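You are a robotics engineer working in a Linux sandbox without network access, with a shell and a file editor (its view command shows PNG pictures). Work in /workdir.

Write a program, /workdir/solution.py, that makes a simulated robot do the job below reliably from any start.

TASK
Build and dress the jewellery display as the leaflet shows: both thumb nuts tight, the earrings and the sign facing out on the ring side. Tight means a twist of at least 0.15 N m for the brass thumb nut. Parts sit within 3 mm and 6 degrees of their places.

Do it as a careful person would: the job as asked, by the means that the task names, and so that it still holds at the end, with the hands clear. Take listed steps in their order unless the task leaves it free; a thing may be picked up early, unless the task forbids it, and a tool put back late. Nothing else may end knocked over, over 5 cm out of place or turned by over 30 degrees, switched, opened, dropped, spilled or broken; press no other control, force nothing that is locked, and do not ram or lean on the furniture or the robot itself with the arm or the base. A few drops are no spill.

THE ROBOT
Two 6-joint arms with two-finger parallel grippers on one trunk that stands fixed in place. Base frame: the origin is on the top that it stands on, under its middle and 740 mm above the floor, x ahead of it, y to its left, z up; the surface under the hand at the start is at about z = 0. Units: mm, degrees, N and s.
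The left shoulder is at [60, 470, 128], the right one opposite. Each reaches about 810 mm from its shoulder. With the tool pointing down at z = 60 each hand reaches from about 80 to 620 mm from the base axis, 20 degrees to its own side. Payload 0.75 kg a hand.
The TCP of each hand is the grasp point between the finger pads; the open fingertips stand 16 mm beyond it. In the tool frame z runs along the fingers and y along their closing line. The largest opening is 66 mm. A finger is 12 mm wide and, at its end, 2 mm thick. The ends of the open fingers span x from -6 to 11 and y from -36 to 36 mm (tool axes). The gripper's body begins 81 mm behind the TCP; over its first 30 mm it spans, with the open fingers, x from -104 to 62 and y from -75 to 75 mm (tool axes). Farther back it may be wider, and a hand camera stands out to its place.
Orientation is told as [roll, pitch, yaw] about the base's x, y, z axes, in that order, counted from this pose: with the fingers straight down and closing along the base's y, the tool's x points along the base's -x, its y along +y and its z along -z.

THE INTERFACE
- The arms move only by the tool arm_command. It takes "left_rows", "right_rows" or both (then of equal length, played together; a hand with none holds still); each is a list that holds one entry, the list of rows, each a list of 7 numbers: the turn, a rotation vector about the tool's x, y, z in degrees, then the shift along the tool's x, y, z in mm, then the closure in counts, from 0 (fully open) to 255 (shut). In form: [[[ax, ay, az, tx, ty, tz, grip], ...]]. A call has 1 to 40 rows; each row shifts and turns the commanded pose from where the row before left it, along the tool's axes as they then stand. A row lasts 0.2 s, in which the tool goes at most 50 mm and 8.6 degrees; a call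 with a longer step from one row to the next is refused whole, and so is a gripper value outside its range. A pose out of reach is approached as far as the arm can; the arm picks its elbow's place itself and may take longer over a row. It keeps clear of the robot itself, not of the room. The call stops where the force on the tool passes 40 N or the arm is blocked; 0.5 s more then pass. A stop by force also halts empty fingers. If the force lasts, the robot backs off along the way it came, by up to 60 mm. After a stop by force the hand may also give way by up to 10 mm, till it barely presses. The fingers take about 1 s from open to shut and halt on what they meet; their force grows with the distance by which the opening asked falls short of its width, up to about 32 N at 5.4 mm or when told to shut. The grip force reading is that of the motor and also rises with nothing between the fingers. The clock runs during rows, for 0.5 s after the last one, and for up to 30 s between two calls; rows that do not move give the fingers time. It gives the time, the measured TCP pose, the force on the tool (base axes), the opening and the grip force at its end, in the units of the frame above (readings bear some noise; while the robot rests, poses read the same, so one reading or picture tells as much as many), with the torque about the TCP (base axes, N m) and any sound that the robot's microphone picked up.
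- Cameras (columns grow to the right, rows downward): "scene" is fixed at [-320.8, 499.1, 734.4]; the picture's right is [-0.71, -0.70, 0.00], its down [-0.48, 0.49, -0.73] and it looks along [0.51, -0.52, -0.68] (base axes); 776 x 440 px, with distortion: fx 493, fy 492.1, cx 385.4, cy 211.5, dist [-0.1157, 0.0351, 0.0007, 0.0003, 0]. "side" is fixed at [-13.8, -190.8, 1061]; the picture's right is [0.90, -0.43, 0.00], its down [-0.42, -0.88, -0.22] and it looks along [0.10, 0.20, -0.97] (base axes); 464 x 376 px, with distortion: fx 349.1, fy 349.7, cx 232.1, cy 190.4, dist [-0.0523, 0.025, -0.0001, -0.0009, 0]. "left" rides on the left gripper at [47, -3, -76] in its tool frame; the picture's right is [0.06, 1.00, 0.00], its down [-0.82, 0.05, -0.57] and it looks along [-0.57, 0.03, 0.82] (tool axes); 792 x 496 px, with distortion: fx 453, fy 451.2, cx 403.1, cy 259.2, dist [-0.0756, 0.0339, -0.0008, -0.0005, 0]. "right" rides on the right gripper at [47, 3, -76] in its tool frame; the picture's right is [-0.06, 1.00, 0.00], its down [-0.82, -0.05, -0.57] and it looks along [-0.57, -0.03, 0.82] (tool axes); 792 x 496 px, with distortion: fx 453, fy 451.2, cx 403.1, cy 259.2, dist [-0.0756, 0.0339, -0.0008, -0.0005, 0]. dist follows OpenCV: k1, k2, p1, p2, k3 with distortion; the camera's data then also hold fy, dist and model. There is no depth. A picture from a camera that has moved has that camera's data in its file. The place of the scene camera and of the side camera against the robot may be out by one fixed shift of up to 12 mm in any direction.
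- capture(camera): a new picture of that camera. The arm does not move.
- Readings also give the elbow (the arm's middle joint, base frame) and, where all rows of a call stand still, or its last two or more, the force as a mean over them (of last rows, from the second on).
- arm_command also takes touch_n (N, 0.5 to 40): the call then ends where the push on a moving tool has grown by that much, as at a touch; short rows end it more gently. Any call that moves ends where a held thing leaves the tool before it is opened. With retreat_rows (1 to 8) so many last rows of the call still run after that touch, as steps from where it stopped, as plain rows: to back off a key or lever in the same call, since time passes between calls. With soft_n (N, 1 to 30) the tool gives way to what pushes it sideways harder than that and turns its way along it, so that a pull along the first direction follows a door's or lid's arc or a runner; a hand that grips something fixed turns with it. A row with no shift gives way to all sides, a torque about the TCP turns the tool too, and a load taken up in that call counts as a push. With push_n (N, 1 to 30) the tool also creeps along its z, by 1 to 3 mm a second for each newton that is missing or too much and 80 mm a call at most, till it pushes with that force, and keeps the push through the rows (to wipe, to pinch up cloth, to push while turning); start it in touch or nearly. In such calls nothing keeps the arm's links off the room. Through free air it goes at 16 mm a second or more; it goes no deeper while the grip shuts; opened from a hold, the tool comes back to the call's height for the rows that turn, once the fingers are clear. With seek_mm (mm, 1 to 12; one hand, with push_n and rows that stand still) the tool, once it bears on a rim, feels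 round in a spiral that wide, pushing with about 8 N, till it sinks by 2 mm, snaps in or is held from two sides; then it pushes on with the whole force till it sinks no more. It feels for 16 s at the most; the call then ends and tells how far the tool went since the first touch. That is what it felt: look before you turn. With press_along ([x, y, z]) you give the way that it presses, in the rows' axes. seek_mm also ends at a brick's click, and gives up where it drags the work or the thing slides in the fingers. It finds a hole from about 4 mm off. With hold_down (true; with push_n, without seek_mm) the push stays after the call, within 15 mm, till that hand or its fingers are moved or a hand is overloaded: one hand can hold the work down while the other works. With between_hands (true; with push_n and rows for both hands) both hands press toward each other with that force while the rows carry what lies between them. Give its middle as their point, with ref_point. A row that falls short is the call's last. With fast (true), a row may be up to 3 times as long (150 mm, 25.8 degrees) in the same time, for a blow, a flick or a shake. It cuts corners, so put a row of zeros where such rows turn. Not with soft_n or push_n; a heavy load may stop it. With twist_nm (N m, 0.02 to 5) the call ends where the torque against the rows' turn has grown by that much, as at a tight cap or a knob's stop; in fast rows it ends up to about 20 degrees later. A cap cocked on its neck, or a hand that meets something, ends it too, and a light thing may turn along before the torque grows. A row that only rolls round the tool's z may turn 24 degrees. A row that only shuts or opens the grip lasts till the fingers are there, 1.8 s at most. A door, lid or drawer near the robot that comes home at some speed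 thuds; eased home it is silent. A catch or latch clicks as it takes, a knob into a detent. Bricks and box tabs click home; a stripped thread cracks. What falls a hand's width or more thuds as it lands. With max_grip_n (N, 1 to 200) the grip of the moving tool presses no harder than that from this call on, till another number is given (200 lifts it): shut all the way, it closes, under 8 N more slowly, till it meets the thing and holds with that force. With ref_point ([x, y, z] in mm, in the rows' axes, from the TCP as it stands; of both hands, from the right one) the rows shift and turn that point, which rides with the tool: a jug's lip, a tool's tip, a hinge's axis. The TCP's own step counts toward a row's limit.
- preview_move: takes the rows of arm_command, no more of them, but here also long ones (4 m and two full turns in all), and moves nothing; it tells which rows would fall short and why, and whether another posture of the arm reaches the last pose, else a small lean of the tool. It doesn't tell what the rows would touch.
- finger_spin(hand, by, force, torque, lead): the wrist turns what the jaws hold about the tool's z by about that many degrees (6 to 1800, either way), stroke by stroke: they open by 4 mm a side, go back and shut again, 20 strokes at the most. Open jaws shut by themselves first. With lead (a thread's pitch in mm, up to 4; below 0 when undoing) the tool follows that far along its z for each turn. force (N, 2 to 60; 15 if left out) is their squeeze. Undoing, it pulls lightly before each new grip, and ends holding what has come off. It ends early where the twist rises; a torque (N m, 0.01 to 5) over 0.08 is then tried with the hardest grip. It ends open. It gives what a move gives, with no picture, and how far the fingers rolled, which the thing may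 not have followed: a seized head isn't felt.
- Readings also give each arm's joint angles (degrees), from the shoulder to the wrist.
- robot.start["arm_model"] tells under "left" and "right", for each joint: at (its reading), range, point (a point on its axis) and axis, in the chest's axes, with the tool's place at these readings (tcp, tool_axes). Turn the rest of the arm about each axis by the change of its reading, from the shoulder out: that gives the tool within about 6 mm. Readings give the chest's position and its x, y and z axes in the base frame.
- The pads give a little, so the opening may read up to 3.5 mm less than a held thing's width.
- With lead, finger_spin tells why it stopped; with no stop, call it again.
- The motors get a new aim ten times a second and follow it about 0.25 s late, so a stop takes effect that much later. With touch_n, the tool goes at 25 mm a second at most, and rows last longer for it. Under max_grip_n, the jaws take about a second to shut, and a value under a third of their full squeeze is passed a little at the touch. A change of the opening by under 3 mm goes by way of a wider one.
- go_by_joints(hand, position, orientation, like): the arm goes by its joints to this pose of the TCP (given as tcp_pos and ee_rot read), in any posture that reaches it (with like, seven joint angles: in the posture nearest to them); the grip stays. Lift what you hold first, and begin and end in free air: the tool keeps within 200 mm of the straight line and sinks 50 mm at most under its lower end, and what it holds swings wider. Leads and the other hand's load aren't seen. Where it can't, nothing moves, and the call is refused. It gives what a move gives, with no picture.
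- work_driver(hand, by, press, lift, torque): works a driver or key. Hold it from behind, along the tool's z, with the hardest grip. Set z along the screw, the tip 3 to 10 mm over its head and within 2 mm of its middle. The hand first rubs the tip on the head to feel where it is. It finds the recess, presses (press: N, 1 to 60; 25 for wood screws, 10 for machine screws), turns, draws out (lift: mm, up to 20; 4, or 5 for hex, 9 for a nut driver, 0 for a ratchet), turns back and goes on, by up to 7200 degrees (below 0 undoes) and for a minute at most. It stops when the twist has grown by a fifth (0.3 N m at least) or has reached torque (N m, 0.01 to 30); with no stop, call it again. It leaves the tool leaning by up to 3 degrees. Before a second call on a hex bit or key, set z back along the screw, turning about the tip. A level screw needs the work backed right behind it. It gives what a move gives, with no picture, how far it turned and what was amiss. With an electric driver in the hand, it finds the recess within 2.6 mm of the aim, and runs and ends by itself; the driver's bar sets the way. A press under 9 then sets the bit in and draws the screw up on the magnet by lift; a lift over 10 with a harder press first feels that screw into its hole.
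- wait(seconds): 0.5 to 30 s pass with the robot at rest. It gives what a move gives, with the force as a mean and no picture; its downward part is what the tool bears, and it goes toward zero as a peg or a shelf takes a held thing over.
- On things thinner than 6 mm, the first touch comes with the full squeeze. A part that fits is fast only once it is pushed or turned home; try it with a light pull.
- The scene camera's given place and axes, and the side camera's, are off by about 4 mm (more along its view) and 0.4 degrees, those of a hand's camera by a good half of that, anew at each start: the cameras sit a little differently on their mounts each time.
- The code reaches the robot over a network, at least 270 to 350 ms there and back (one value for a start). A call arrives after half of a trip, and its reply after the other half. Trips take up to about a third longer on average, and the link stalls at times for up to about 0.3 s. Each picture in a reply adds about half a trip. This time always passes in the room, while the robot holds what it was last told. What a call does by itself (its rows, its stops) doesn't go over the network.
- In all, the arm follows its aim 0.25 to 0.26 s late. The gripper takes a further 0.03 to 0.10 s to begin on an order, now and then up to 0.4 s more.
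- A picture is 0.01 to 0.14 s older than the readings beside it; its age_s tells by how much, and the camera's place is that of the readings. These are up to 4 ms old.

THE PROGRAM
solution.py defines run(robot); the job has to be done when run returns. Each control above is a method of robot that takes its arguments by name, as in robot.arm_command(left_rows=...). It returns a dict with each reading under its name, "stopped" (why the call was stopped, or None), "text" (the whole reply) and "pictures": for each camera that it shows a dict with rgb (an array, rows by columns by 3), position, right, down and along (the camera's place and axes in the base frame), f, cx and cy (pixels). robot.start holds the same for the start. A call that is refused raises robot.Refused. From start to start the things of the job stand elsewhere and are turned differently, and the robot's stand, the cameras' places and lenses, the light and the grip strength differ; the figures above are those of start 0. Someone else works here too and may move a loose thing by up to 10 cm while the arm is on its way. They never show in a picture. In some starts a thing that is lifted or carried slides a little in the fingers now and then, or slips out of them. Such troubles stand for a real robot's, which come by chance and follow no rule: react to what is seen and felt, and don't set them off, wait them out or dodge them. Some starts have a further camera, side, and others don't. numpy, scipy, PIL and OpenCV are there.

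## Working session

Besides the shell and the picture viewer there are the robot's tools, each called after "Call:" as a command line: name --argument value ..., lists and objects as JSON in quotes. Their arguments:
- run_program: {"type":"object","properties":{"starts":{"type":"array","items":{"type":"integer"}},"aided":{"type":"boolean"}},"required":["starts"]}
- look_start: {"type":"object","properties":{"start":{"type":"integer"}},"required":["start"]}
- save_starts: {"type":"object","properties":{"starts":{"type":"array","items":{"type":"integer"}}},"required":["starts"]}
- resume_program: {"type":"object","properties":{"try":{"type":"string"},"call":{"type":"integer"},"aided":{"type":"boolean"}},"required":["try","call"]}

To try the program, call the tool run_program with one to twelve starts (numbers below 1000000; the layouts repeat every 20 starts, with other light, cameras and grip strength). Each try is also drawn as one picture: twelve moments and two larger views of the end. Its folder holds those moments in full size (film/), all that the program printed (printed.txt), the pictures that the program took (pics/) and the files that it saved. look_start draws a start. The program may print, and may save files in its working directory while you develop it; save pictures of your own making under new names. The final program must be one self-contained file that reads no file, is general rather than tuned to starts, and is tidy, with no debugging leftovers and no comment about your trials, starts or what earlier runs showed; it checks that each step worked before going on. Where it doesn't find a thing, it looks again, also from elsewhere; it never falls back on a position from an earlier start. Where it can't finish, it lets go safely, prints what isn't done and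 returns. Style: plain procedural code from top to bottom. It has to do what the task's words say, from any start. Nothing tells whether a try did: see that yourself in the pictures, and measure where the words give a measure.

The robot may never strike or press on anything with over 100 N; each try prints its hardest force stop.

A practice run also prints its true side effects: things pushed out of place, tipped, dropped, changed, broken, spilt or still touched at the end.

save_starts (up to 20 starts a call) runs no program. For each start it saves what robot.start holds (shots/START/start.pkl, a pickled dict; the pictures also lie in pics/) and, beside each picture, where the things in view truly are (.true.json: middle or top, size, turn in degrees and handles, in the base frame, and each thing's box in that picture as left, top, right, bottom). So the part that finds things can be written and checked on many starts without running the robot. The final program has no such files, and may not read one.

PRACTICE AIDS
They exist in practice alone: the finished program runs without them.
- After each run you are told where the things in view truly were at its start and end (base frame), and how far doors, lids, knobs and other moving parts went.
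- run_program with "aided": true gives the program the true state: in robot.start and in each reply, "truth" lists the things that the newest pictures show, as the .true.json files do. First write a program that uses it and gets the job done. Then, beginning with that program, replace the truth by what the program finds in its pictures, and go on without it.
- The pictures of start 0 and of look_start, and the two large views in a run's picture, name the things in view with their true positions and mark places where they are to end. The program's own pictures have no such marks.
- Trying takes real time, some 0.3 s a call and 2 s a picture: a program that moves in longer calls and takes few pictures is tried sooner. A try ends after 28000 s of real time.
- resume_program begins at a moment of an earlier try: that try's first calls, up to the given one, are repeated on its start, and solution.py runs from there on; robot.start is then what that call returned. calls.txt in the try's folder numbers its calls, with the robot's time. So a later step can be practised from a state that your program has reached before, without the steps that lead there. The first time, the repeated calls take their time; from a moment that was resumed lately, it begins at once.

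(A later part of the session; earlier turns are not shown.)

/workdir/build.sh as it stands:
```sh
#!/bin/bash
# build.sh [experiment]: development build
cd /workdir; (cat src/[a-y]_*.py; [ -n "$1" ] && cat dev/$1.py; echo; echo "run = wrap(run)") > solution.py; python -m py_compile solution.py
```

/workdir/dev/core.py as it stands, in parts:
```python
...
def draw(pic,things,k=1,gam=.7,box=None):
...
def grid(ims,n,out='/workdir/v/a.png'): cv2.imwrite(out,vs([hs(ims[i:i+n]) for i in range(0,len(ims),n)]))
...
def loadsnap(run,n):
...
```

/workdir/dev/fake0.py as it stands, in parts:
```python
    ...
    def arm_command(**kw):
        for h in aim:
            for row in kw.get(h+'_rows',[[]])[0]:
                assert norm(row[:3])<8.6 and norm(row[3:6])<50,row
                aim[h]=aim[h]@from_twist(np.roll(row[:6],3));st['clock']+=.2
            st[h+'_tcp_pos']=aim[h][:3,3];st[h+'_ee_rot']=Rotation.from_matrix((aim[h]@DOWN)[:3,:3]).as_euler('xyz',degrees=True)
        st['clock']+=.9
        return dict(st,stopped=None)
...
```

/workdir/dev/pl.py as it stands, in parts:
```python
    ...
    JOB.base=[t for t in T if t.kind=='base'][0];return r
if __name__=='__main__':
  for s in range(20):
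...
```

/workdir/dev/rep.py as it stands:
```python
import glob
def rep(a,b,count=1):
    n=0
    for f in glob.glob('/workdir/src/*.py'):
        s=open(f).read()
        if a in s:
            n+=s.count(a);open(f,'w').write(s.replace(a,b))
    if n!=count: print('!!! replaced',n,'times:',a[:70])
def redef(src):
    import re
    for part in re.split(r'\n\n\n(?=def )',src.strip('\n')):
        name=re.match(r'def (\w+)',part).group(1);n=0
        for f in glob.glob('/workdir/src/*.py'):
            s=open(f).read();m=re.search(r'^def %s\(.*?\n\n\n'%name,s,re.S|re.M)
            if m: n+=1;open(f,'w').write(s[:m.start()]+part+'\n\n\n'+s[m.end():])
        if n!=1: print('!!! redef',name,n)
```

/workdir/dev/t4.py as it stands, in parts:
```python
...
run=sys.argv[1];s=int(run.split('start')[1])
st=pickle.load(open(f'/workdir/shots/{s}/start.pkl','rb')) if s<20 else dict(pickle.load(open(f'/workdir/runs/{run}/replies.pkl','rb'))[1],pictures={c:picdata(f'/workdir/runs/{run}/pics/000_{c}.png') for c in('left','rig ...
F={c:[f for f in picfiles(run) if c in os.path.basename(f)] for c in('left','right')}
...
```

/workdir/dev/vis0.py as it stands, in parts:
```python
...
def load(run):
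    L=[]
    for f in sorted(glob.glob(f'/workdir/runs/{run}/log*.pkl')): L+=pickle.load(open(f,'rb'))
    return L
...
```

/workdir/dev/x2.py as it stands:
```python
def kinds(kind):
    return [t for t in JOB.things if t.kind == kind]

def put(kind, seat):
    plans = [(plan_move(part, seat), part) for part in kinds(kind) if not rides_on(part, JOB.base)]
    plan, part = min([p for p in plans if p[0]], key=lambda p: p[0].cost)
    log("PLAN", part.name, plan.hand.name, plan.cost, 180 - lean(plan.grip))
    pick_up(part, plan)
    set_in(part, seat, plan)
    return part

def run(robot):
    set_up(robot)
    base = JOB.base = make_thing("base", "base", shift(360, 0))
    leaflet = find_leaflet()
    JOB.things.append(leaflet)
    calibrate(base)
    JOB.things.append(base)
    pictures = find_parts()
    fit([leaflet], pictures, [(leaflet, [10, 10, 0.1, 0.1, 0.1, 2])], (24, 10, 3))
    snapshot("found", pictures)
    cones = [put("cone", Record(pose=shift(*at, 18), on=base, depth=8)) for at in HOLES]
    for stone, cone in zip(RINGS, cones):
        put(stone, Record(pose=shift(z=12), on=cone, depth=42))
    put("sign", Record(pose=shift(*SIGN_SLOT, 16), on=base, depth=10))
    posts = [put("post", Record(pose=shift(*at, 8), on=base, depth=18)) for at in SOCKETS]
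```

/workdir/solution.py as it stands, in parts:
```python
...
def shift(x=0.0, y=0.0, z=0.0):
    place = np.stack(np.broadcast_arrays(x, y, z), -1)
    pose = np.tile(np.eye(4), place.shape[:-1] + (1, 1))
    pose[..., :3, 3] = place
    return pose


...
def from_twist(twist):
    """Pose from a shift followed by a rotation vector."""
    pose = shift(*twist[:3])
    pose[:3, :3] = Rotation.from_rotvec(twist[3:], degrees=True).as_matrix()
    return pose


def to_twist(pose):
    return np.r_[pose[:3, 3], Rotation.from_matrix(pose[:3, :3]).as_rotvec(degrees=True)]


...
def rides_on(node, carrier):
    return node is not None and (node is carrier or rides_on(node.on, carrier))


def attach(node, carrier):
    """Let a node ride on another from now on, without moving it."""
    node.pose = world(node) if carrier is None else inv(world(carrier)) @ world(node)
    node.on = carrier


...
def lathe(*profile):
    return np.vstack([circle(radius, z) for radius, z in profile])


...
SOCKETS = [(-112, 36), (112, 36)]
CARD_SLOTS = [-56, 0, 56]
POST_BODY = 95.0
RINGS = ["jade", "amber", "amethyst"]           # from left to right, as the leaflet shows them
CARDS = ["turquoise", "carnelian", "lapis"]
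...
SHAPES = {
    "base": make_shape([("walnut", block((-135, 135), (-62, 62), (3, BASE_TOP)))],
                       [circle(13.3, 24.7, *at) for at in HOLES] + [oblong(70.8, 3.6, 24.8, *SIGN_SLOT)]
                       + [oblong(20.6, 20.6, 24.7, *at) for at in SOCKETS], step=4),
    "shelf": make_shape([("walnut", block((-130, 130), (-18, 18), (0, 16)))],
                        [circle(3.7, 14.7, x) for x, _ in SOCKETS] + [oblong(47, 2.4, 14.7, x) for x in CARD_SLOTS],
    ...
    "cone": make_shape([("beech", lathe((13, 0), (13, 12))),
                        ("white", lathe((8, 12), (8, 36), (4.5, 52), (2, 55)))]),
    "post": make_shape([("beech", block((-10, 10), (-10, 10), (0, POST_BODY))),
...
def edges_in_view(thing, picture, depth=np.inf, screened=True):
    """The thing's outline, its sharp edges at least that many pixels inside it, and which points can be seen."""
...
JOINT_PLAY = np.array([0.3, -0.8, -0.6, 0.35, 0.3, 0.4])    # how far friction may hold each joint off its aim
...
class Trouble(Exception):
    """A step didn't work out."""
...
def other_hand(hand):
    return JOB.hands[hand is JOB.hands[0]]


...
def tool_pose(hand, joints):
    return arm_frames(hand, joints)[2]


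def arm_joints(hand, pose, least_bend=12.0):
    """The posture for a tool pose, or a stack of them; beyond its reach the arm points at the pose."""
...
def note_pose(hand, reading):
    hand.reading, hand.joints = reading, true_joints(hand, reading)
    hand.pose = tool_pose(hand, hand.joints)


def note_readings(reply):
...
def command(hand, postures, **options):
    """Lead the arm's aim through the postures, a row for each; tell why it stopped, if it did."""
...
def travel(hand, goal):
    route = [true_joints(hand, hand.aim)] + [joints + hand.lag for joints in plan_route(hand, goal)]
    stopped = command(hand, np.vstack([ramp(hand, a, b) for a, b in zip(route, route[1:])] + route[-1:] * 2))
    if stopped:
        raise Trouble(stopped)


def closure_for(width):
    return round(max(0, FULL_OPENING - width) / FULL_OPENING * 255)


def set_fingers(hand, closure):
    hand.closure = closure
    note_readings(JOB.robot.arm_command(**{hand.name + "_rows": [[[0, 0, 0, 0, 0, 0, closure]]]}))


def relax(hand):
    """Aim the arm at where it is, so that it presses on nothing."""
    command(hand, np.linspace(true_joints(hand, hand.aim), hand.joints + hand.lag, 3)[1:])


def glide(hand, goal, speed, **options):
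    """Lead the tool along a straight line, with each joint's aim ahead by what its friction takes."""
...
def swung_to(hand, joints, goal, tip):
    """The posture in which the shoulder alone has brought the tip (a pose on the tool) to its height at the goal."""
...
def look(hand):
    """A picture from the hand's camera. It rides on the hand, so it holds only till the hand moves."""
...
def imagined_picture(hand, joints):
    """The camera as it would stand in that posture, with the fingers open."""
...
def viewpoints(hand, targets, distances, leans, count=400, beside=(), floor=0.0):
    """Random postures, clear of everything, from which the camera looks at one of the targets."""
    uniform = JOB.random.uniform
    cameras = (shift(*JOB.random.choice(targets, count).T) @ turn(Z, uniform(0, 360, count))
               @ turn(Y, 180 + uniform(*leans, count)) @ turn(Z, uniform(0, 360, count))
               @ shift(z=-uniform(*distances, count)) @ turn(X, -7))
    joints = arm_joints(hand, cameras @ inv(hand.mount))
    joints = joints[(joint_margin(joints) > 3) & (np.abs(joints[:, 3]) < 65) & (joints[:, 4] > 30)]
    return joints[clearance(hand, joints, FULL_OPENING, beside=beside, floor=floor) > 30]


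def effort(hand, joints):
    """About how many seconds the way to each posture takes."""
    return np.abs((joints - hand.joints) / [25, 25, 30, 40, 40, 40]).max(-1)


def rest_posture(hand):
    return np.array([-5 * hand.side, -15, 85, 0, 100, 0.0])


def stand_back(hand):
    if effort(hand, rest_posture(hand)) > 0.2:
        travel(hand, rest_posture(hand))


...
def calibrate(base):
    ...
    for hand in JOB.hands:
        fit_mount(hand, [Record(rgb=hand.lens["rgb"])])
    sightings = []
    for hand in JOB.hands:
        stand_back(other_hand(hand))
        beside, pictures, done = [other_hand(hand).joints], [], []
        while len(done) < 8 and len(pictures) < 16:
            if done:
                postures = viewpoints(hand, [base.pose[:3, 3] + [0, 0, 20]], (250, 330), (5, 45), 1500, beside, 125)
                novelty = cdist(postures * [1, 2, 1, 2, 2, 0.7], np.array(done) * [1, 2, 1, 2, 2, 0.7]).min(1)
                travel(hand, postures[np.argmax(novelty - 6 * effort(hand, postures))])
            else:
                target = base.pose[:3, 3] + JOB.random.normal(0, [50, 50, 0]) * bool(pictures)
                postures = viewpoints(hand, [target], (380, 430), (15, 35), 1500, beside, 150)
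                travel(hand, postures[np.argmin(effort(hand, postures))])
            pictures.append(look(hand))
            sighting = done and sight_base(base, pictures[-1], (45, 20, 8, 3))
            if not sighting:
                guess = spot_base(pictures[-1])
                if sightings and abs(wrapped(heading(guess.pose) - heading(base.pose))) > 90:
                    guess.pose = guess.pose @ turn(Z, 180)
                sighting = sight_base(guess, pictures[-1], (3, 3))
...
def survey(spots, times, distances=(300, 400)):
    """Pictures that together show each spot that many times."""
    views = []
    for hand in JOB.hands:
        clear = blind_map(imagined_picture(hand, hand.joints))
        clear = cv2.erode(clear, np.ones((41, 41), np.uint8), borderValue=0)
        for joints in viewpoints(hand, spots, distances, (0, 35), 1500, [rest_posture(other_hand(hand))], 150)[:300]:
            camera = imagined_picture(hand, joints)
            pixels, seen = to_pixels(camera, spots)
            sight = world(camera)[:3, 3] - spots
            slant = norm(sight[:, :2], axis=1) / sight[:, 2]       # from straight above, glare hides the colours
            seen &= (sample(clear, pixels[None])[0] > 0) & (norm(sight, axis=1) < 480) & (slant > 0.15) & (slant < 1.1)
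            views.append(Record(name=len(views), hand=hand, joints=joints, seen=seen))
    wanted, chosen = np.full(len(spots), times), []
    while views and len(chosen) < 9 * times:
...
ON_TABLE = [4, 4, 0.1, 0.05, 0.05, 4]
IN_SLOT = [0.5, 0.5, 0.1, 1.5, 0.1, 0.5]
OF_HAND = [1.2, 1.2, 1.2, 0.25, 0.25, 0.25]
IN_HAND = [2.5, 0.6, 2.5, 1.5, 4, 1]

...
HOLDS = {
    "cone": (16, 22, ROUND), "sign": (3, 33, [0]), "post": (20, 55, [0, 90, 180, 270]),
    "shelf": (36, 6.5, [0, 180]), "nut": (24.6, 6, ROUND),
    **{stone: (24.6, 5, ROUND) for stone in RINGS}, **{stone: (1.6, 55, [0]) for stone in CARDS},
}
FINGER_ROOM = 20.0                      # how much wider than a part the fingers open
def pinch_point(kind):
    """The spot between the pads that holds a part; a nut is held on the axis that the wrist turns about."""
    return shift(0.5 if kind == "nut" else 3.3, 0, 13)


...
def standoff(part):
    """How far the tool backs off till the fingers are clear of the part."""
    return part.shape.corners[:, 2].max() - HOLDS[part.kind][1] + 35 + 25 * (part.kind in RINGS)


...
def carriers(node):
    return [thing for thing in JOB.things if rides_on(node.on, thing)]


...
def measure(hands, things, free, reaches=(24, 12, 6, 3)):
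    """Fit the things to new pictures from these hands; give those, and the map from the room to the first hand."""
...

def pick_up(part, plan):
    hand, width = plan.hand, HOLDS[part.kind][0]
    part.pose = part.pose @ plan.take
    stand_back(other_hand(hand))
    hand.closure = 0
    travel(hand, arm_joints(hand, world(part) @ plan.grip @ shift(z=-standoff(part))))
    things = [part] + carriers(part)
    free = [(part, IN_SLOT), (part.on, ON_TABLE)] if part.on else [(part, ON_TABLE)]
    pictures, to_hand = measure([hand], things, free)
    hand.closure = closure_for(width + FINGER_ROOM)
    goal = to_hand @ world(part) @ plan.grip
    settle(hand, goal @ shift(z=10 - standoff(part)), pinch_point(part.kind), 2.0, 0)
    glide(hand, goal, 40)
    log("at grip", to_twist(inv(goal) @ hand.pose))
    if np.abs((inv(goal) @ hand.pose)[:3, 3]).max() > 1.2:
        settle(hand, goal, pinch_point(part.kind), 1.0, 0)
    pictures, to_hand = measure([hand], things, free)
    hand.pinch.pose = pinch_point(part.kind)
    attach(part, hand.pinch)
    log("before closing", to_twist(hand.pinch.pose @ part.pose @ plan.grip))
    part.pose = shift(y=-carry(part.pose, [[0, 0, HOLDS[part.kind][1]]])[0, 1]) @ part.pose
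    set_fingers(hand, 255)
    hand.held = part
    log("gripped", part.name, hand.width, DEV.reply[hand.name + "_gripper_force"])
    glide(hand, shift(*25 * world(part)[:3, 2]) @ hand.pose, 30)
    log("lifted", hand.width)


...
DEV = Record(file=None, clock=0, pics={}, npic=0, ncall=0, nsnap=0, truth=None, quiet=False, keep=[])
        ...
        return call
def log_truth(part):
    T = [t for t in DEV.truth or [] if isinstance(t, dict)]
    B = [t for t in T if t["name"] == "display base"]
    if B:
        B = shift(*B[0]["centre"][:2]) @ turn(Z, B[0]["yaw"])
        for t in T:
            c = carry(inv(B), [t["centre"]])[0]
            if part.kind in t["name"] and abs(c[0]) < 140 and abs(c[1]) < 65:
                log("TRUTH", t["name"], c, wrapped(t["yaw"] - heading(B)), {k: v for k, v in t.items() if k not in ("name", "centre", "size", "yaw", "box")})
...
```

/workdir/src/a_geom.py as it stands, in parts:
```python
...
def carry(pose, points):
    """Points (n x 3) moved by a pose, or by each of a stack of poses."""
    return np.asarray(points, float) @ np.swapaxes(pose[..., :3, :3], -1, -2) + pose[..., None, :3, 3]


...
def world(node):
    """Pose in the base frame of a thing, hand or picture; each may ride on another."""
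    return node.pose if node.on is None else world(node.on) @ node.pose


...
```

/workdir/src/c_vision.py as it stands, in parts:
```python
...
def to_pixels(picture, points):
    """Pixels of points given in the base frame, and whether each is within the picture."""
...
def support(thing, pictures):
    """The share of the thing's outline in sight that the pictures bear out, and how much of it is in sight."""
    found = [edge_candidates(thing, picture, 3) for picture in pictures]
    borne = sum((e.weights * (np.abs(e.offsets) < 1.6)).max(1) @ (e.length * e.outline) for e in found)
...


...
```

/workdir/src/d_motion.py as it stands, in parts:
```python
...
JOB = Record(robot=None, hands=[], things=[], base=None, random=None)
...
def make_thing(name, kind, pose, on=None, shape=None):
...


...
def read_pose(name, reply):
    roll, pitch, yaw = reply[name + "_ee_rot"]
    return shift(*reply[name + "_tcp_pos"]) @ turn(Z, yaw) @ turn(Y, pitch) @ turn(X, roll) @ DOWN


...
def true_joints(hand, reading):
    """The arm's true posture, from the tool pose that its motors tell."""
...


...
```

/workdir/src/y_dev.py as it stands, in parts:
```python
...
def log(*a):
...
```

View /workdir/v/a.png

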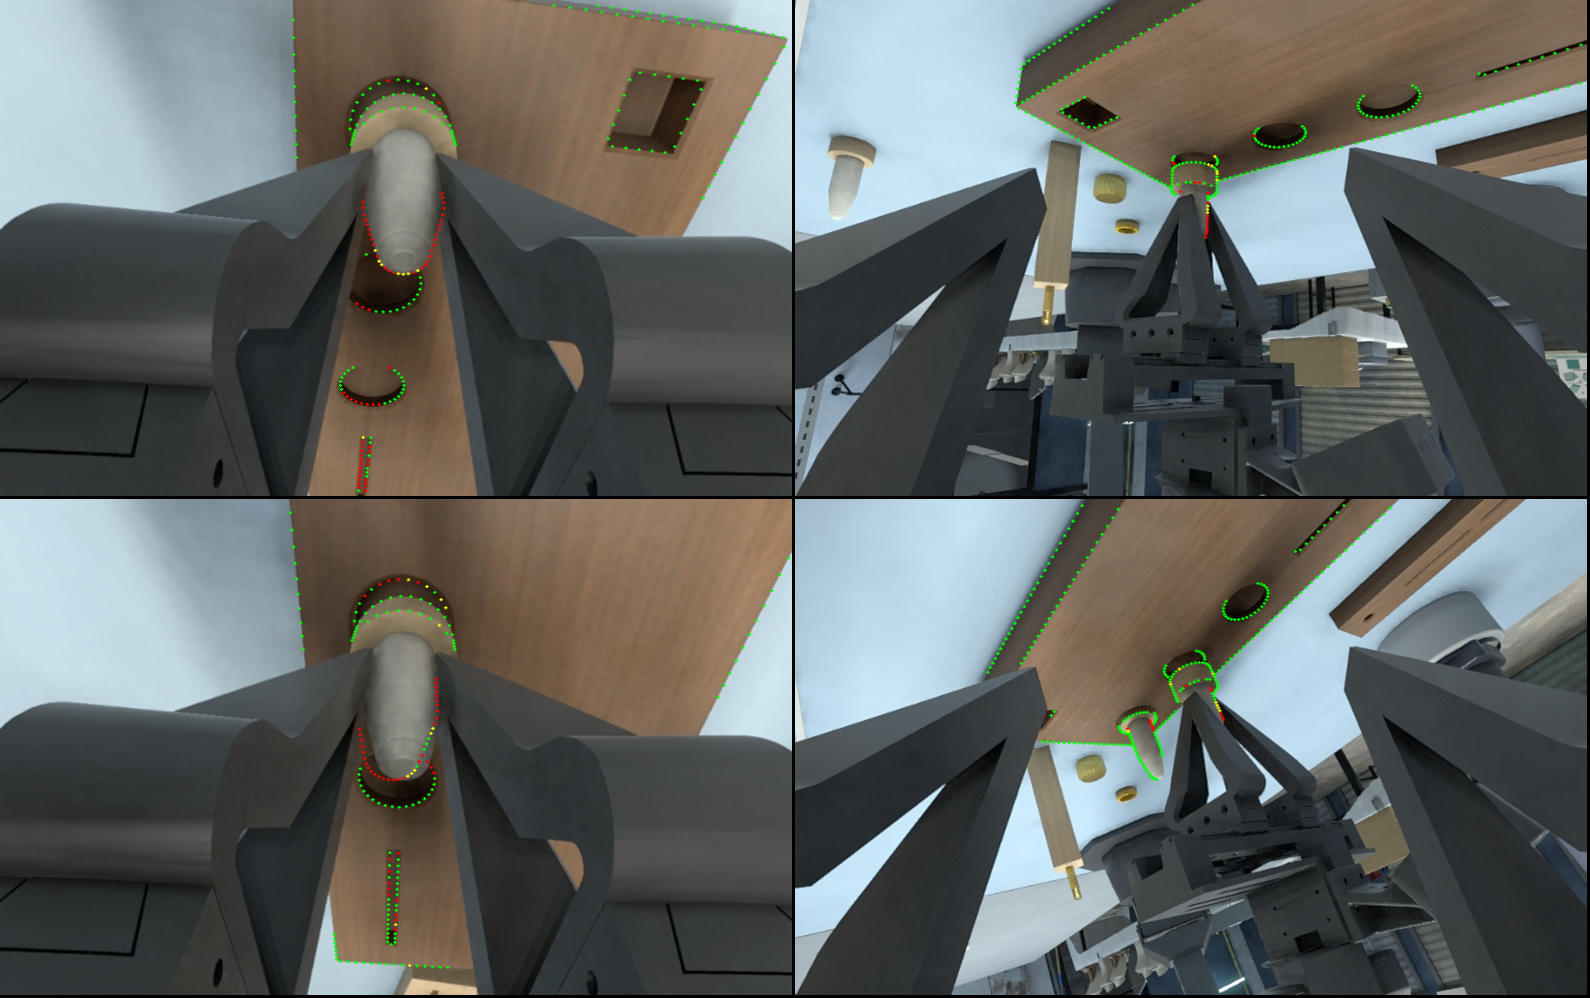

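```bash
cd /workdir/dev; cat > sh1.py <<'EOF'
from core import *
import re
run='011_start2';L=open(f'/workdir/runs/{run}/log.txt').read();V={}
for n in re.findall(r'SNAP (\d+) measure',L):
    P,T=loadsnap(run,int(n))
    for p in P:
        for t in T:
            if t.kind in('cone','post','jade','amber'):
                e=carry(inv(world(t)),[world(p)[:3,3]])[0]-t.shape.middle;b,s=support(t,[p])
                V.setdefault(t.kind,[]).append((s*b*norm(e[:2])/norm(e)**2,p,make_thing('x',t.kind,world(t)),e))
ims=[]
for k,c,zs,kk in(('cone',4,(-4,62),8),('post',2,(88,125),14),('jade',1,(-10,20),10),('amber',1,(-10,20),10)):
    for _,p,t,e in sorted(V[k],key=lambda v:-v[0])[:3*c:3]:
        px=to_pixels(p,carry(t.pose,[[0,0,zs[0]],[0,0,zs[1]]]))[0];u,v=px.mean(0).astype(int);r=int(max(np.ptp(px,axis=0).max()/2,453*16/norm(e)))+6
        p.screens=[];u=np.clip(u,r,792-r);v=np.clip(v,r,496-r);ims.append(draw(p,[t],195/r,.7,(u-r,v-r,u+r,v+r)))
grid(ims,4)
EOF
python sh1.py
```

```text
(no output)
```

View /workdir/v/a.png

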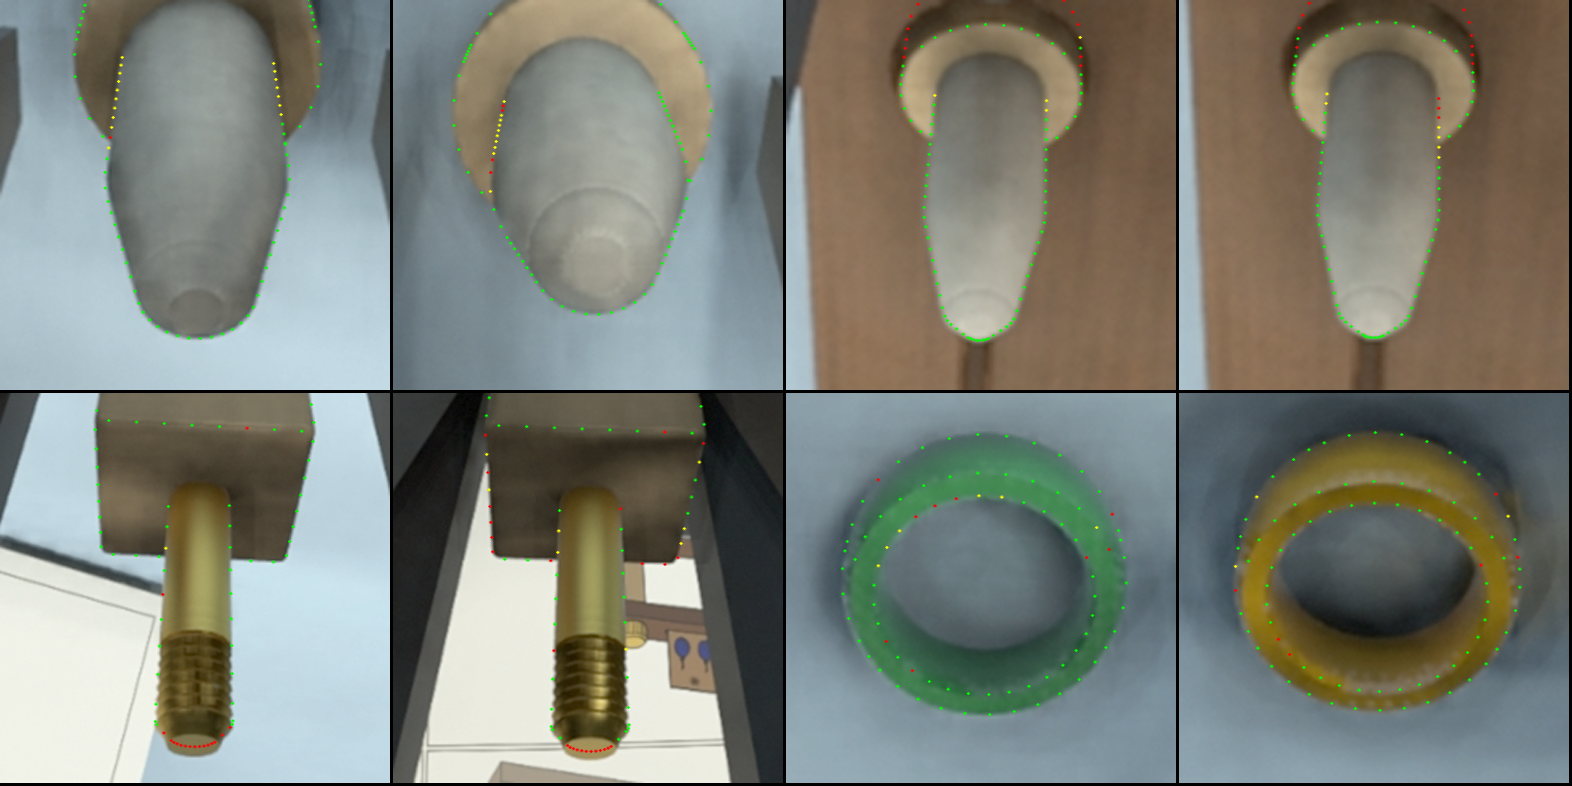

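```bash
cd /workdir/dev; ./lg 011_start2 | grep -E 'entered' | cut -d' ' -f3 | tr '\n' ' '; python - <<'EOF'
from core import *
import re
run='011_start2';L=open(f'/workdir/runs/{run}/log.txt').read();ims=[]
ps=re.findall(r' p(\d+) entered',L)
for p,c in((ps[0],0),(ps[2],0),(ps[3],0),(ps[3],1),(ps[6],0),(ps[7],0),(ps[7],1),(ps[8],0)):
    n=int(re.findall(r' p%s SNAP (\d+) measure'%p,L)[-1]);P,T=loadsnap(run,n);pic=P[c]
    u,v=to_pixels(pic,carry(world(T[0]),[T[0].shape.middle]))[0][0].astype(int);r=100 if T[0].kind!='post' else 130;u=np.clip(u,r,792-r);v=np.clip(v,r,496-r);ims.append(draw(pic,T,195/r,.55,(u-r,v-r,u+r,v+r)))
grid(ims,4)
EOF
```

```text
p44 p56 p68 p76 p86 p93 p98 p109 p117 
```

View /workdir/v/a.png

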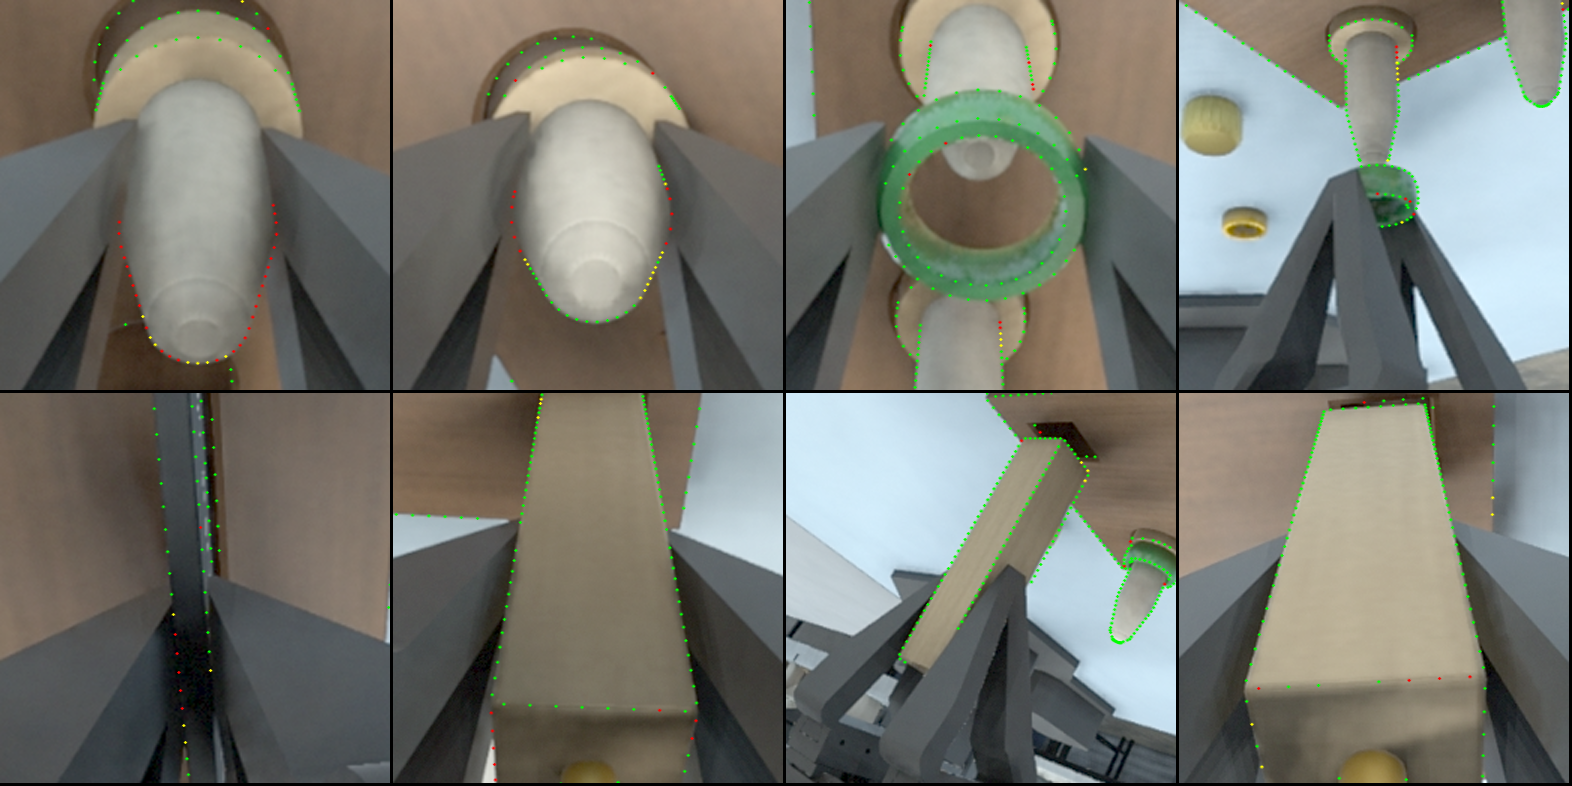

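```bash
cd /workdir/dev; cat > jl.py <<'EOF'
from core import *
import re
def replies(run):
    R=[];f=open(f'/workdir/runs/{run}/replies.pkl','rb')
    while True:
        try: R.append(pickle.load(f)[1])
        except EOFError: return R
if __name__=='__main__':
  run=sys.argv[1];L=open(f'/workdir/runs/{run}/log.txt').read();R=replies(run);loadsnap(run,1)
  for hn,c in zip(re.findall(r'PLAN .*(left|right)',L),re.findall(r' c(\d+) p\d+ entered',L)):
    c=int(c);h=JOB.hands[hn=='right'];k=c-1
    while hn+'_tcp_pos' not in R[k]: k-=1
    q=[true_joints(h,read_pose(hn,R[i])) for i in(k,c,c+1)];print(hn,q[0].round(),q[1]-q[0],q[2]-q[1])
  S=np.array([[float(v) for v in (m[0]+' '+m[1]).split()] for m in re.findall(r'settle ([\d.]+) \[([^\]]*)\]',L)]);print(len(S),np.median(S[:,0]),np.median(np.abs(S[:,1:]),0)*1.48)
EOF
python jl.py 011_start2
```

```text
left [-61.  18.  97.   0.  64.  34.] [-0.05  0.89  0.24  0.02 -0.05 -0.07] [-0.    0.57  0.21  0.05 -0.92  0.05]
left [-63.  26.  84.  -3.  70.  37.] [-0.01  0.9   0.54 -0.24 -0.55 -0.4 ] [-0.74  0.48  0.15  1.86 -0.78 -1.02]
left [-72.  40.  61.  10.  85.  54.] [-0.06  1.49  0.33 -0.04 -0.32 -0.01] [-0.03 -0.26  0.69  0.1  -0.89  0.07]
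left [-60.  15.  95.   0.  69.  36.] [-0.03  1.27  0.15 -0.18 -0.15  0.01] [-0.01  3.1   3.32  0.28 -6.56  0.58]
left [-63.  21.  87.  -3.  67.  34.] [-0.06  1.41  0.37 -0.18 -0.23 -0.12] [-0.05  3.05  2.51 -0.09 -5.81  1.13]
right [ 67.  29.  75.   2.  70. -18.] [ 0.01  0.97  0.24 -0.05 -0.39 -0.09] [-0.01  2.14  3.7   0.48 -6.22 -0.31]
right [ 65.  18.  94.   1.  64. -19.] [-0.1   1.42  0.1   0.08  0.09 -0.28] [ 0.52  1.71 -1.5  -1.    1.02  1.62]
left [-54.  19.  90.   5.  67. -48.] [ 0.03  1.29  0.16  0.01 -0.46 -0.01] [-0.01  0.54  1.57  0.17 -2.93 -0.41]
right [  56.   18.   90.   -0.   71. -117.] [-0.07  1.57  0.07  0.11 -0.13 -0.14] [ 0.    0.24  2.04  0.11 -3.22 -0.04]
102 1.0550000000000002 [0.12 0.18 0.24 0.18 0.21 0.32]
```

```bash
cd /workdir/dev && cat > /tmp/p.py <<'EOF'
import sys; sys.path.insert(0,'/workdir/dev')
from rep import *
rep('POST_BODY = 95.0','POST_BODY = 94.0')
rep('lathe((8, 12), (8, 36), (4.5, 52), (2, 55))','lathe((7.9, 12), (7.9, 36), (4.5, 52), (2, 54.6))')
rep('beside=beside, floor=floor) > 30]','beside=beside, floor=floor) > 18]')
rep('1500, beside, 125)','1500, beside, 137)')
rep('1500, beside, 150)','1500, beside, 162)')
rep('[rest_posture(other_hand(hand))], 150)','[rest_posture(other_hand(hand))], 162)')
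rep('IN_HAND = [2.5, 0.6, 2.5, 1.5, 4, 1]','IN_HAND = [2.5, 0.4, 2.5, 0.7, 4, 0.7]\nIN_SEAT = [0.4, 0.4, 0.2, 0.2, 0.2, 0.2]')
redef('''def swung_to(hand, joints, goal, tips):
    """The posture in which the shoulder alone has brought the tips (points on the tool) to their height at the goal."""
    for _ in range(3):
        place, wanted = carry(np.array([tool_pose(hand, joints), goal]), tips).mean(1)
        joints = joints + [0, np.degrees((place - wanted)[2] / norm((place - hand.shoulder)[:2])), 0, 0, 0, 0]
    return joints


def landing_miss(hand, goal, tips):
    """How far from their goal the tips would land if the shoulder alone lowered them."""
    return norm(carry(tool_pose(hand, swung_to(hand, hand.joints, goal, tips)) - goal, tips), axis=1).max()


def settle(hand, goal, tips, tolerance, hover=0):
    """Bring the tips to their goal, or that far above it. Each joint comes from the same side each time."""
    posture = swung_to(hand, arm_joints(hand, goal), shift(z=hover) @ goal, tips)
    for attempt in range(12):
        stopped = command(hand, posture + hand.lag + np.outer([2, 2, 1.25, 0.5, -0.25, -1, -1], JOINT_PLAY))
        if stopped:
            raise Trouble(stopped)
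        hand.lag = (hand.lag + (posture - hand.joints) * max(0.25, 0.8 / (1 + attempt))).clip(-2, 2)
        miss = landing_miss(hand, goal, tips) if hover else norm(carry(hand.pose - goal, tips))
        log("settle", miss, hand.joints - posture, hand.lag)
        if miss < tolerance * (1 + attempt / 10):
            return


def lower(hand, goal, tips):
    """Lower the tips by the shoulder alone, while friction holds the other joints where they have settled."""
    aim = hand.joints + hand.lag - JOINT_PLAY * [0, 1, 0, 0, 0, 0]
    return command(hand, aim + np.outer([0, 0.3, 0.6, 0.8, 1, 1], swung_to(hand, hand.joints, goal, tips) - hand.joints))


def pick_up(part, plan):
    hand, width = plan.hand, HOLDS[part.kind][0]
    part.pose = part.pose @ plan.take
    stand_back(other_hand(hand))
    hand.closure = 0
    travel(hand, arm_joints(hand, world(part) @ plan.grip @ shift(z=-standoff(part))))
    things = [part] + carriers(part)
    free = [(part, IN_SLOT), (part.on, ON_TABLE)] if part.on else [(part, ON_TABLE)]
    pictures, to_hand = measure([hand], things, free)
    hand.closure = closure_for(width + FINGER_ROOM)
    goal, pads = to_hand @ world(part) @ plan.grip, [pinch_point(part.kind)[:3, 3]]
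    settle(hand, goal @ shift(z=10 - standoff(part)), pads, 2.5)
    glide(hand, goal, 40)
    log("at grip", to_twist(inv(goal) @ hand.pose))
    if np.abs((inv(goal) @ hand.pose)[:3, 3]).max() > 1.2:
        settle(hand, goal, pads, 1.2)
    pictures, to_hand = measure([hand], things, free)
    attach(part, hand.pinch)
    log("before closing", to_twist(hand.pinch.pose @ part.pose @ plan.grip))
    hand.held = part
    square_to_pads(hand, plan.grip)
    set_fingers(hand, 255)
    log("gripped", part.name, hand.width, DEV.reply[hand.name + "_gripper_force"])
    glide(hand, shift(*25 * world(part)[:3, 2]) @ hand.pose, 30)
    log("lifted", hand.width)


def bring_watcher(part, postures):
    """Bring the free hand to where its camera sees the most of the held part and of what lies beneath it."""
    holder = part.on.on
    hand = other_hand(holder)
    near = 130 + 0.9 * part.shape.radius
    options = viewpoints(hand, [world(part)[:3, 3]], (near, near + 130), (35, 75), 12000, postures)[:80]
    scores = []
    for joints in options:
        picture = imagined_picture(hand, joints)
        picture.screens += JOB.things + holder.body
        own, rest = (edges_in_view(thing, picture) for thing in (part, JOB.base))
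        scores.append((own.length @ own.seen) * own.seen.mean() * (0.2 + rest.seen.mean()))
    log("watcher", len(options), max(scores, default=0))
    if not scores:
        return [holder]
    hand.closure = 0
    travel(hand, options[np.argmax(scores / (1 + 0.03 * effort(hand, options)))])
    return [holder, hand]


def set_in(part, seat, plan):
    hand = plan.hand

    def tool_at(height, to_hand=np.eye(4)):
        return to_hand @ world(seat) @ shift(z=height) @ plan.leave @ inv(hand.pinch.pose @ part.pose)

    travel(hand, arm_joints(hand, tool_at(seat.depth + 22)))
    hands = bring_watcher(part, [hand.joints, *arm_joints(hand, tool_at(0) @ shift(z=[0, -standoff(part)]))])
    beneath = [t for t in JOB.things if t in carriers(seat) or t.kind in ("post", "shelf") and rides_on(t, JOB.base)]
    below = [(thing, IN_SEAT if thing.on else ON_TABLE) for thing in beneath]
    half = {"shelf": 112, "sign": 35}.get(part.kind, 23 * (part.kind in CARDS))
    for attempt in range(4):
        square_to_pads(hand, plan.grip)
        pictures, to_hand = measure(hands, [part] + beneath, [(hand.pinch, IN_HAND)] + below)
        tips = carry(hand.pinch.pose @ part.pose, [[-half, 0, 0], [half, 0, 0]])
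        miss = landing_miss(hand, tool_at(seat.depth, to_hand), tips)
        log("in hand", to_twist(hand.pinch.pose @ part.pose @ plan.grip), "miss", miss)
        if attempt and miss < 1.0:
            break
        settle(hand, tool_at(seat.depth, to_hand), tips, 0.6, 7)
    lower(hand, tool_at(seat.depth - 4, to_hand), tips)
    log("entered", to_twist(inv(to_hand @ world(seat) @ plan.leave) @ world(part)), hand.force)
    glide(hand, tool_at(-6, to_hand), 15)
    log("pressed", to_twist(inv(to_hand @ world(seat) @ plan.leave) @ world(part)), hand.force)
    relax(hand)
    if part.kind == "nut":
        tighten(hand, part, seat, hands, beneath)
    set_fingers(hand, closure_for(HOLDS[part.kind][0] + FINGER_ROOM))
    hand.held, part.on, part.pose = None, seat.on, seat.pose
    glide(hand, hand.pose @ shift(z=-standoff(part)), 50)
    pictures, to_hand = measure(hands, [part] + beneath, [(part, [1, 1, 3, 2, 2, 2])] + below)
    log("placed", part.name, to_twist(inv(seat.pose) @ part.pose))
    log_truth(part)''')
rep('def pick_up(','''def square_to_pads(hand, grip):
    """A held part lies flat between the pads: it can only have slid along them or swung about the pinch."""
    part = hand.held
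    pinch = pinch_point(part.kind)
    slide = to_twist(inv(pinch) @ hand.pinch.pose @ part.pose @ grip @ pinch) * [1, 0, 1, 0, 1, 0]
    hand.pinch.pose, part.pose = pinch, from_twist(slide) @ inv(grip @ pinch)


def pick_up(''')
rep('def log_truth(part):','''def restore(robot, blob):
    import base64, zlib
    class U(pickle.Unpickler):
        def persistent_load(self, k):
            if k[0] == "shape": return SHAPES[k[1]]
            if k[0] == "rgb": return np.zeros((496, 792, 3), np.uint8)
    vars(JOB).update(vars(U(io.BytesIO(zlib.decompress(base64.b64decode(blob)))).load()[0]))
    JOB.robot = robot
    for h in JOB.hands: note_pose(h, h.reading)
def log_truth(part):''')
EOF
python /tmp/p.py; cat > ../resume.sh <<'EOF'
#!/bin/bash
# resume.sh xN RUN SNAP
cd /workdir; ./build.sh $1
python - <<PY >> solution.py
import base64,zlib
print('STATE=%r'%base64.b64encode(zlib.compress(open('/workdir/runs/$2/snap%03d.pkl'%$3,'rb').read())))
PY
grep " SNAP $3 " runs/$2/log.txt; wc -c solution.py
EOF
chmod +x ../resume.sh; sed -n '1,/^def run/p' x2.py > x3.py; cat >> x3.py <<'EOF'
    restore(robot, STATE)
    base = JOB.base
    posts = sorted(kinds("post"), key=lambda t: t.pose[0, 3])
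    for p, at in zip(posts, SOCKETS): p.pose = shift(*at, 10)
    shelf = put("shelf", Record(pose=shift(0, 36, 104), on=base, depth=25))
    for p in posts:
        put("nut", Record(pose=shift(z=110), on=p, depth=9))
    for stone, x in zip(CARDS, CARD_SLOTS):
        put(stone, Record(pose=shift(x, 0, 6), on=shelf, depth=10))

def tighten(hand, part, seat, hands, beneath):
    def report(tag, r):
        note_readings(r)
        log(tag, to_twist(inv(world(seat)) @ hand.pose)[:3], hand.joints, r[hand.name + "_wrist_force"], r[hand.name + "_wrist_torque"], hand.width)
        look(hands[-1]); log_truth(part)
    report("start", DEV.reply)
    for k in range(6):
        r = JOB.robot.finger_spin(hand=hand.name, by=720, force=15, torque=0.25, lead=1.0)
        report("spin", r)
        if r["stopped"] or "tight" in r["text"] or "twist" in r["text"]: break
    hand.aim = hand.reading
    hand.closure = closure_for(hand.width)
    report("still", JOB.robot.arm_command(**{hand.name + "_rows": [[[0, 0, 0, 0, 0, 0, hand.closure]]]}))
EOF
tail -3 ../runs/011_start2/calls.txt | cut -c1-150; grep SNAP ../runs/011_start2/log.txt | tail -1; ../resume.sh x3 011_start2 $(ls ../runs/011_start2/snap* | wc -l)
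```

```text
363 826.4 s arm_command
364 826.7 s capture
365 827.2 s capture
 826.4 c365 p119 SNAP 56 measure
 826.4 c365 p119 SNAP 56 measure
127477 solution.py
```

Call:
resume_program --try "011_start2" --call 365 --aided true

```text
start 2: the program ran to its end; ended at 1247 s after 109 calls; force stops 0; side effects: none; picture: runs/012_start2/film.png
truly, at the start (base frame, mm): display base middle [288.0, 8.0, 13.0], turned -97.0 degrees; square post middle [304.0, 198.0, 60.0], turned -66.0 degrees; square post middle [381.0, -205.0, 60.0], turned -63.0 degrees; slotted shelf middle [118.0, -117.0, 8.0], turned -94.0 degrees; ring cone middle [120.0, 112.0, 27.0], turned 107.0 degrees; jade ring middle [246.0, 336.0, 5.0], turned -72.0 degrees; ring cone middle [88.0, 284.0, 27.0], turned -144.0 degrees; amber ring middle [181.0, 286.0, 5.0], turned -160.0 degrees; ring cone middle [407.0, 302.0, 27.0], turned -35.0 degrees; amethyst ring middle [405.0, -54.0, 5.0], turned -132.0 degrees; turquoise earring card middle [228.0, -273.0, 41.0], turned -107.0 degrees; carnelian earring card middle [320.0, -213.0, 41.0], turned -107.0 degrees; lapis earring card middle [253.0, -192.0, 41.0], turned -107.0 degrees; small sign middle [294.0, -294.0, 31.0], turned -107.0 degrees; brass thumb nut middle [253.0, 216.0, 8.0], turned -70.0 degrees; brass thumb nut middle [204.0, -387.0, 8.0], turned -93.0 degrees
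truly, at the end (base frame, mm): display base middle [288.0, 8.0, 13.0], turned -97.0 degrees; square post middle [338.0, 114.0, 70.0], turned -97.0 degrees; square post middle [310.0, -108.0, 70.0], turned 83.0 degrees; slotted shelf middle [324.0, 3.0, 113.0], turned -97.0 degrees; ring cone middle [267.0, 111.0, 46.0], turned 27.0 degrees; jade ring middle [268.0, 111.0, 36.0], turned -139.0 degrees; ring cone middle [253.0, 3.0, 46.0], turned 172.0 degrees; amber ring middle [261.0, 55.0, 36.0], turned -80.0 degrees; ring cone middle [261.0, 56.0, 46.0], turned 21.0 degrees; amethyst ring middle [254.0, 3.0, 36.0], turned -97.0 degrees; turquoise earring card middle [221.0, -271.0, 41.0], turned -108.0 degrees; carnelian earring card middle [319.0, -213.0, 41.0], turned -108.0 degrees; lapis earring card middle [253.0, -191.0, 41.0], turned -108.0 degrees; small sign middle [245.0, -69.0, 39.0], turned -97.0 degrees; brass thumb nut middle [338.0, 114.0, 135.0], turned -120.0 degrees; brass thumb nut middle [310.0, -108.0, 135.0], turned 24.0 degrees
py", line 709, in settle
    raise Trouble(stopped)
<run_path>.Trouble: stopped in row 3 (right hand): the arm was blocked (upper arm on something outside); the commanded pose is now the measured one
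```

```bash
cd /workdir; ls runs | tail -1; dev/lg $(ls runs | tail -1) PLAN | grep -v -E 'settle|measure|lifted|at grip' | cut -c1-260 | cut -d' ' -f2- | head -70
```

```text
012_start2
.0 c0 p0 PLAN shelf 1 right 7.87 6.00
c7 p2 before closing [-.14 .47 .45 .17 -.09 -.61]
c8 p2 gripped shelf 1 35.40 33.30
c10 p2 watcher 80 484.94
c13 p4 in hand [-.04 .12 .39 -.06 -.37 -.52] miss 7.87
c18 p6 in hand [.09 .11 .38 -.16 -.4 -.49] miss 2.06
c23 p8 in hand [.08 .11 .36 -.16 -.38 -.47] miss .86
c24 p8 entered [-.61 1.21 19.16 .68 .64 -.02] [-6.1 -11.3 -3.7]
c25 p8 pressed [1.2 -.24 .9 -.02 -.37 -.02] [6.9 13. 6.1]
c30 p10 placed shelf 1 [-.45 -.03 .85 -.03 .24 -.27]
c30 p10 TRUTH slotted shelf [-.42 36.22 113.] .00 {'tilt': 0, 'foot_top_z': [105.0, 121.0]}
c30 p10 PLAN nut 8 left 19.37 .00
c36 p12 before closing [-1.93 -.21 2.66 -.1 .17 .86]
c37 p12 gripped nut 8 23.50 33.20
c39 p12 watcher 80 37.22
c42 p14 in hand [-3.07 -.11 -.11 -.17 2.82 .01] miss .22
c50 p16 in hand [-2.94 -.06 -.4 -.31 3.43 .04] miss .82
c51 p16 entered [.79 -.05 6.92 .47 .18 .21] [-2.5 2.9 1.1]
c52 p16 pressed [-1.32 -1.38 6.04 -.93 .98 -.04] [2.7 -4. 14.2]
c53 p16 start [3.99 -.58 24.55] [-53.35 20.88 77.35 2.35 82.77 -136.23] [-2.8 2.2 -3.7] [-.08 -.14 .09] 23.60
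c54 p17 TRUTH brass thumb nut [-110.43 37.82 136.] -164.00 {'tilt': 1, 'foot_top_z': [127.0, 144.0]}
c55 p17 NOTE finger_spin left fingers rolled: 208.0 | strokes: 2 | stopped: the grip shut on nothing
c55 p17 spin [-4.32 8.22 23.93] [-52.12 20.93 77.41 3.02 82.56 113.04] [.5 -.6 .5] [.02 .1 -.08] .20
c56 p18 TRUTH brass thumb nut [-112.31 28.53 135.] -23.00 {'tilt': 4, 'foot_top_z': [126.0, 145.0]}
c57 p18 still [-4.32 8.22 23.93] [-52.12 20.93 77.41 3.02 82.56 113.04] [.9 -1.4 1.6] [-.05 .06 -.01] .20
c58 p19 TRUTH brass thumb nut [-112.31 28.53 135.] -23.00 {'tilt': 4, 'foot_top_z': [126.0, 145.0]}
c62 p21 placed nut 8 [.49 -.57 6.5 .11 -.85 .1]
c62 p21 TRUTH brass thumb nut [-111.3 36.71 135.] -23.00 {'tilt': 0, 'foot_top_z': [126.0, 143.0]}
c62 p21 PLAN nut 7 right 19.98 .00
c71 p23 before closing [-.75 .48 3.09 -.12 .24 .27]
c72 p23 gripped nut 7 23.40 32.70
c74 p23 watcher 22 35.17
c77 p25 in hand [.11 -.1 1.19 -.43 -3.09 .] miss 8.65
c85 p27 in hand [.98 -.51 .92 -.32 -6.48 .01] miss 1.38
c89 p29 in hand [1.09 -.43 .93 -.32 -6.87 -.06] miss .35
c90 p29 entered [-1.55 .03 9.28 . .17 -.2] [-4.6 -8.3 3.]
c91 p29 pressed [2.14 -.63 6.85 -.51 -1.23 -.22] [2.5 4. 15.2]
c92 p29 start [-3.04 -1.18 26.51] [56.68 20.26 78.04 -2.56 86.84 -25.11] [.2 .6 -2.1] [.04 -.07 .11] 23.40
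c93 p30 TRUTH brass thumb nut [-114.28 36.34 135.] -23.00 {'tilt': 1, 'foot_top_z': [126.0, 144.0]}
c93 p30 TRUTH brass thumb nut [111.58 34.86 137.] 104.00 {'tilt': 5, 'foot_top_z': [128.0, 147.0]}
c94 p30 NOTE finger_spin right fingers rolled: 326.0 | strokes: 6
c94 p30 spin [-3.71 -.44 24.62] [56.15 20.06 78.66 -1.5 85.77 175.13] [1.7 3.6 1.2] [-.09 .01 .] 57.10
c95 p31 TRUTH brass thumb nut [-111.3 36.71 135.] -23.00 {'tilt': 0, 'foot_top_z': [126.0, 143.0]}
c95 p31 TRUTH brass thumb nut [112.45 35.97 135.] 134.00 {'tilt': 0, 'foot_top_z': [127.0, 143.0]}
c96 p31 NOTE finger_spin right fingers rolled: 15.0 | strokes: 3
c96 p31 spin [-3.59 4.31 29.06] [55.44 20.15 77.64 -1.17 86.42 175.04] [.5 1. 2.] [-.07 .1 .05] 66.00
c97 p32 TRUTH brass thumb nut [-111.3 36.71 135.] -23.00 {'tilt': 0, 'foot_top_z': [126.0, 143.0]}
c97 p32 TRUTH brass thumb nut [112.45 35.97 135.] 121.00 {'tilt': 0, 'foot_top_z': [127.0, 143.0]}
c98 p32 NOTE finger_spin right fingers rolled: 3.0 | strokes: 3 | stopped: the arm has no room for the strokes
c98 p32 spin [-1.57 4.94 27.16] [54.85 20.49 77.53 -.29 87.01 138.86] [4. 5.4 .5] [.09 -.02 .11] 24.00
c99 p33 TRUTH brass thumb nut [-111.3 36.71 135.] -23.00 {'tilt': 0, 'foot_top_z': [126.0, 143.0]}
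c99 p33 TRUTH brass thumb nut [112.96 40.06 135.] 121.00 {'tilt': 2, 'foot_top_z': [126.0, 144.0]}
c100 p33 still [-1.11 5.39 27.24] [54.86 20.51 77.49 -.5 87.12 138.89] [2.9 4. -.3] [.11 -.01 .07] 24.10
c101 p34 TRUTH brass thumb nut [-111.3 36.71 135.] -23.00 {'tilt': 0, 'foot_top_z': [126.0, 143.0]}
c101 p34 TRUTH brass thumb nut [111.84 40.94 135.] 121.00 {'tilt': 2, 'foot_top_z': [126.0, 144.0]}
c105 p36 placed nut 7 [-.05 .31 6.84 1.1 -.56 -.17]
c105 p36 TRUTH brass thumb nut [-111.3 36.71 135.] -23.00 {'tilt': 0, 'foot_top_z': [126.0, 143.0]}
c105 p36 TRUTH brass thumb nut [112.45 35.97 135.] 121.00 {'tilt': 0, 'foot_top_z': [127.0, 143.0]}
c105 p36 PLAN turquoise right 13.04 24.00
c109 p37 Traceback (most recent call last):
File "solution.py", line 1251, in run
try: fn(Proxy(robot))
~~^^^^^^^^^^^^^^
File "solution.py", line 1275, in run
put(stone, Record(pose=shift(x, 0, 6), on=shelf, depth=10))
~~~^^^^^^^^^^^^^^^^^^^^^^^^^^^^^^^^^^^^^^^^^^^^^^^^^^^^^^^^
File "solution.py", line 1262, in put
pick_up(part, plan)
~~~~~~~^^^^^^^^^^^^
File "solution.py", line 1116, in pick_up
```

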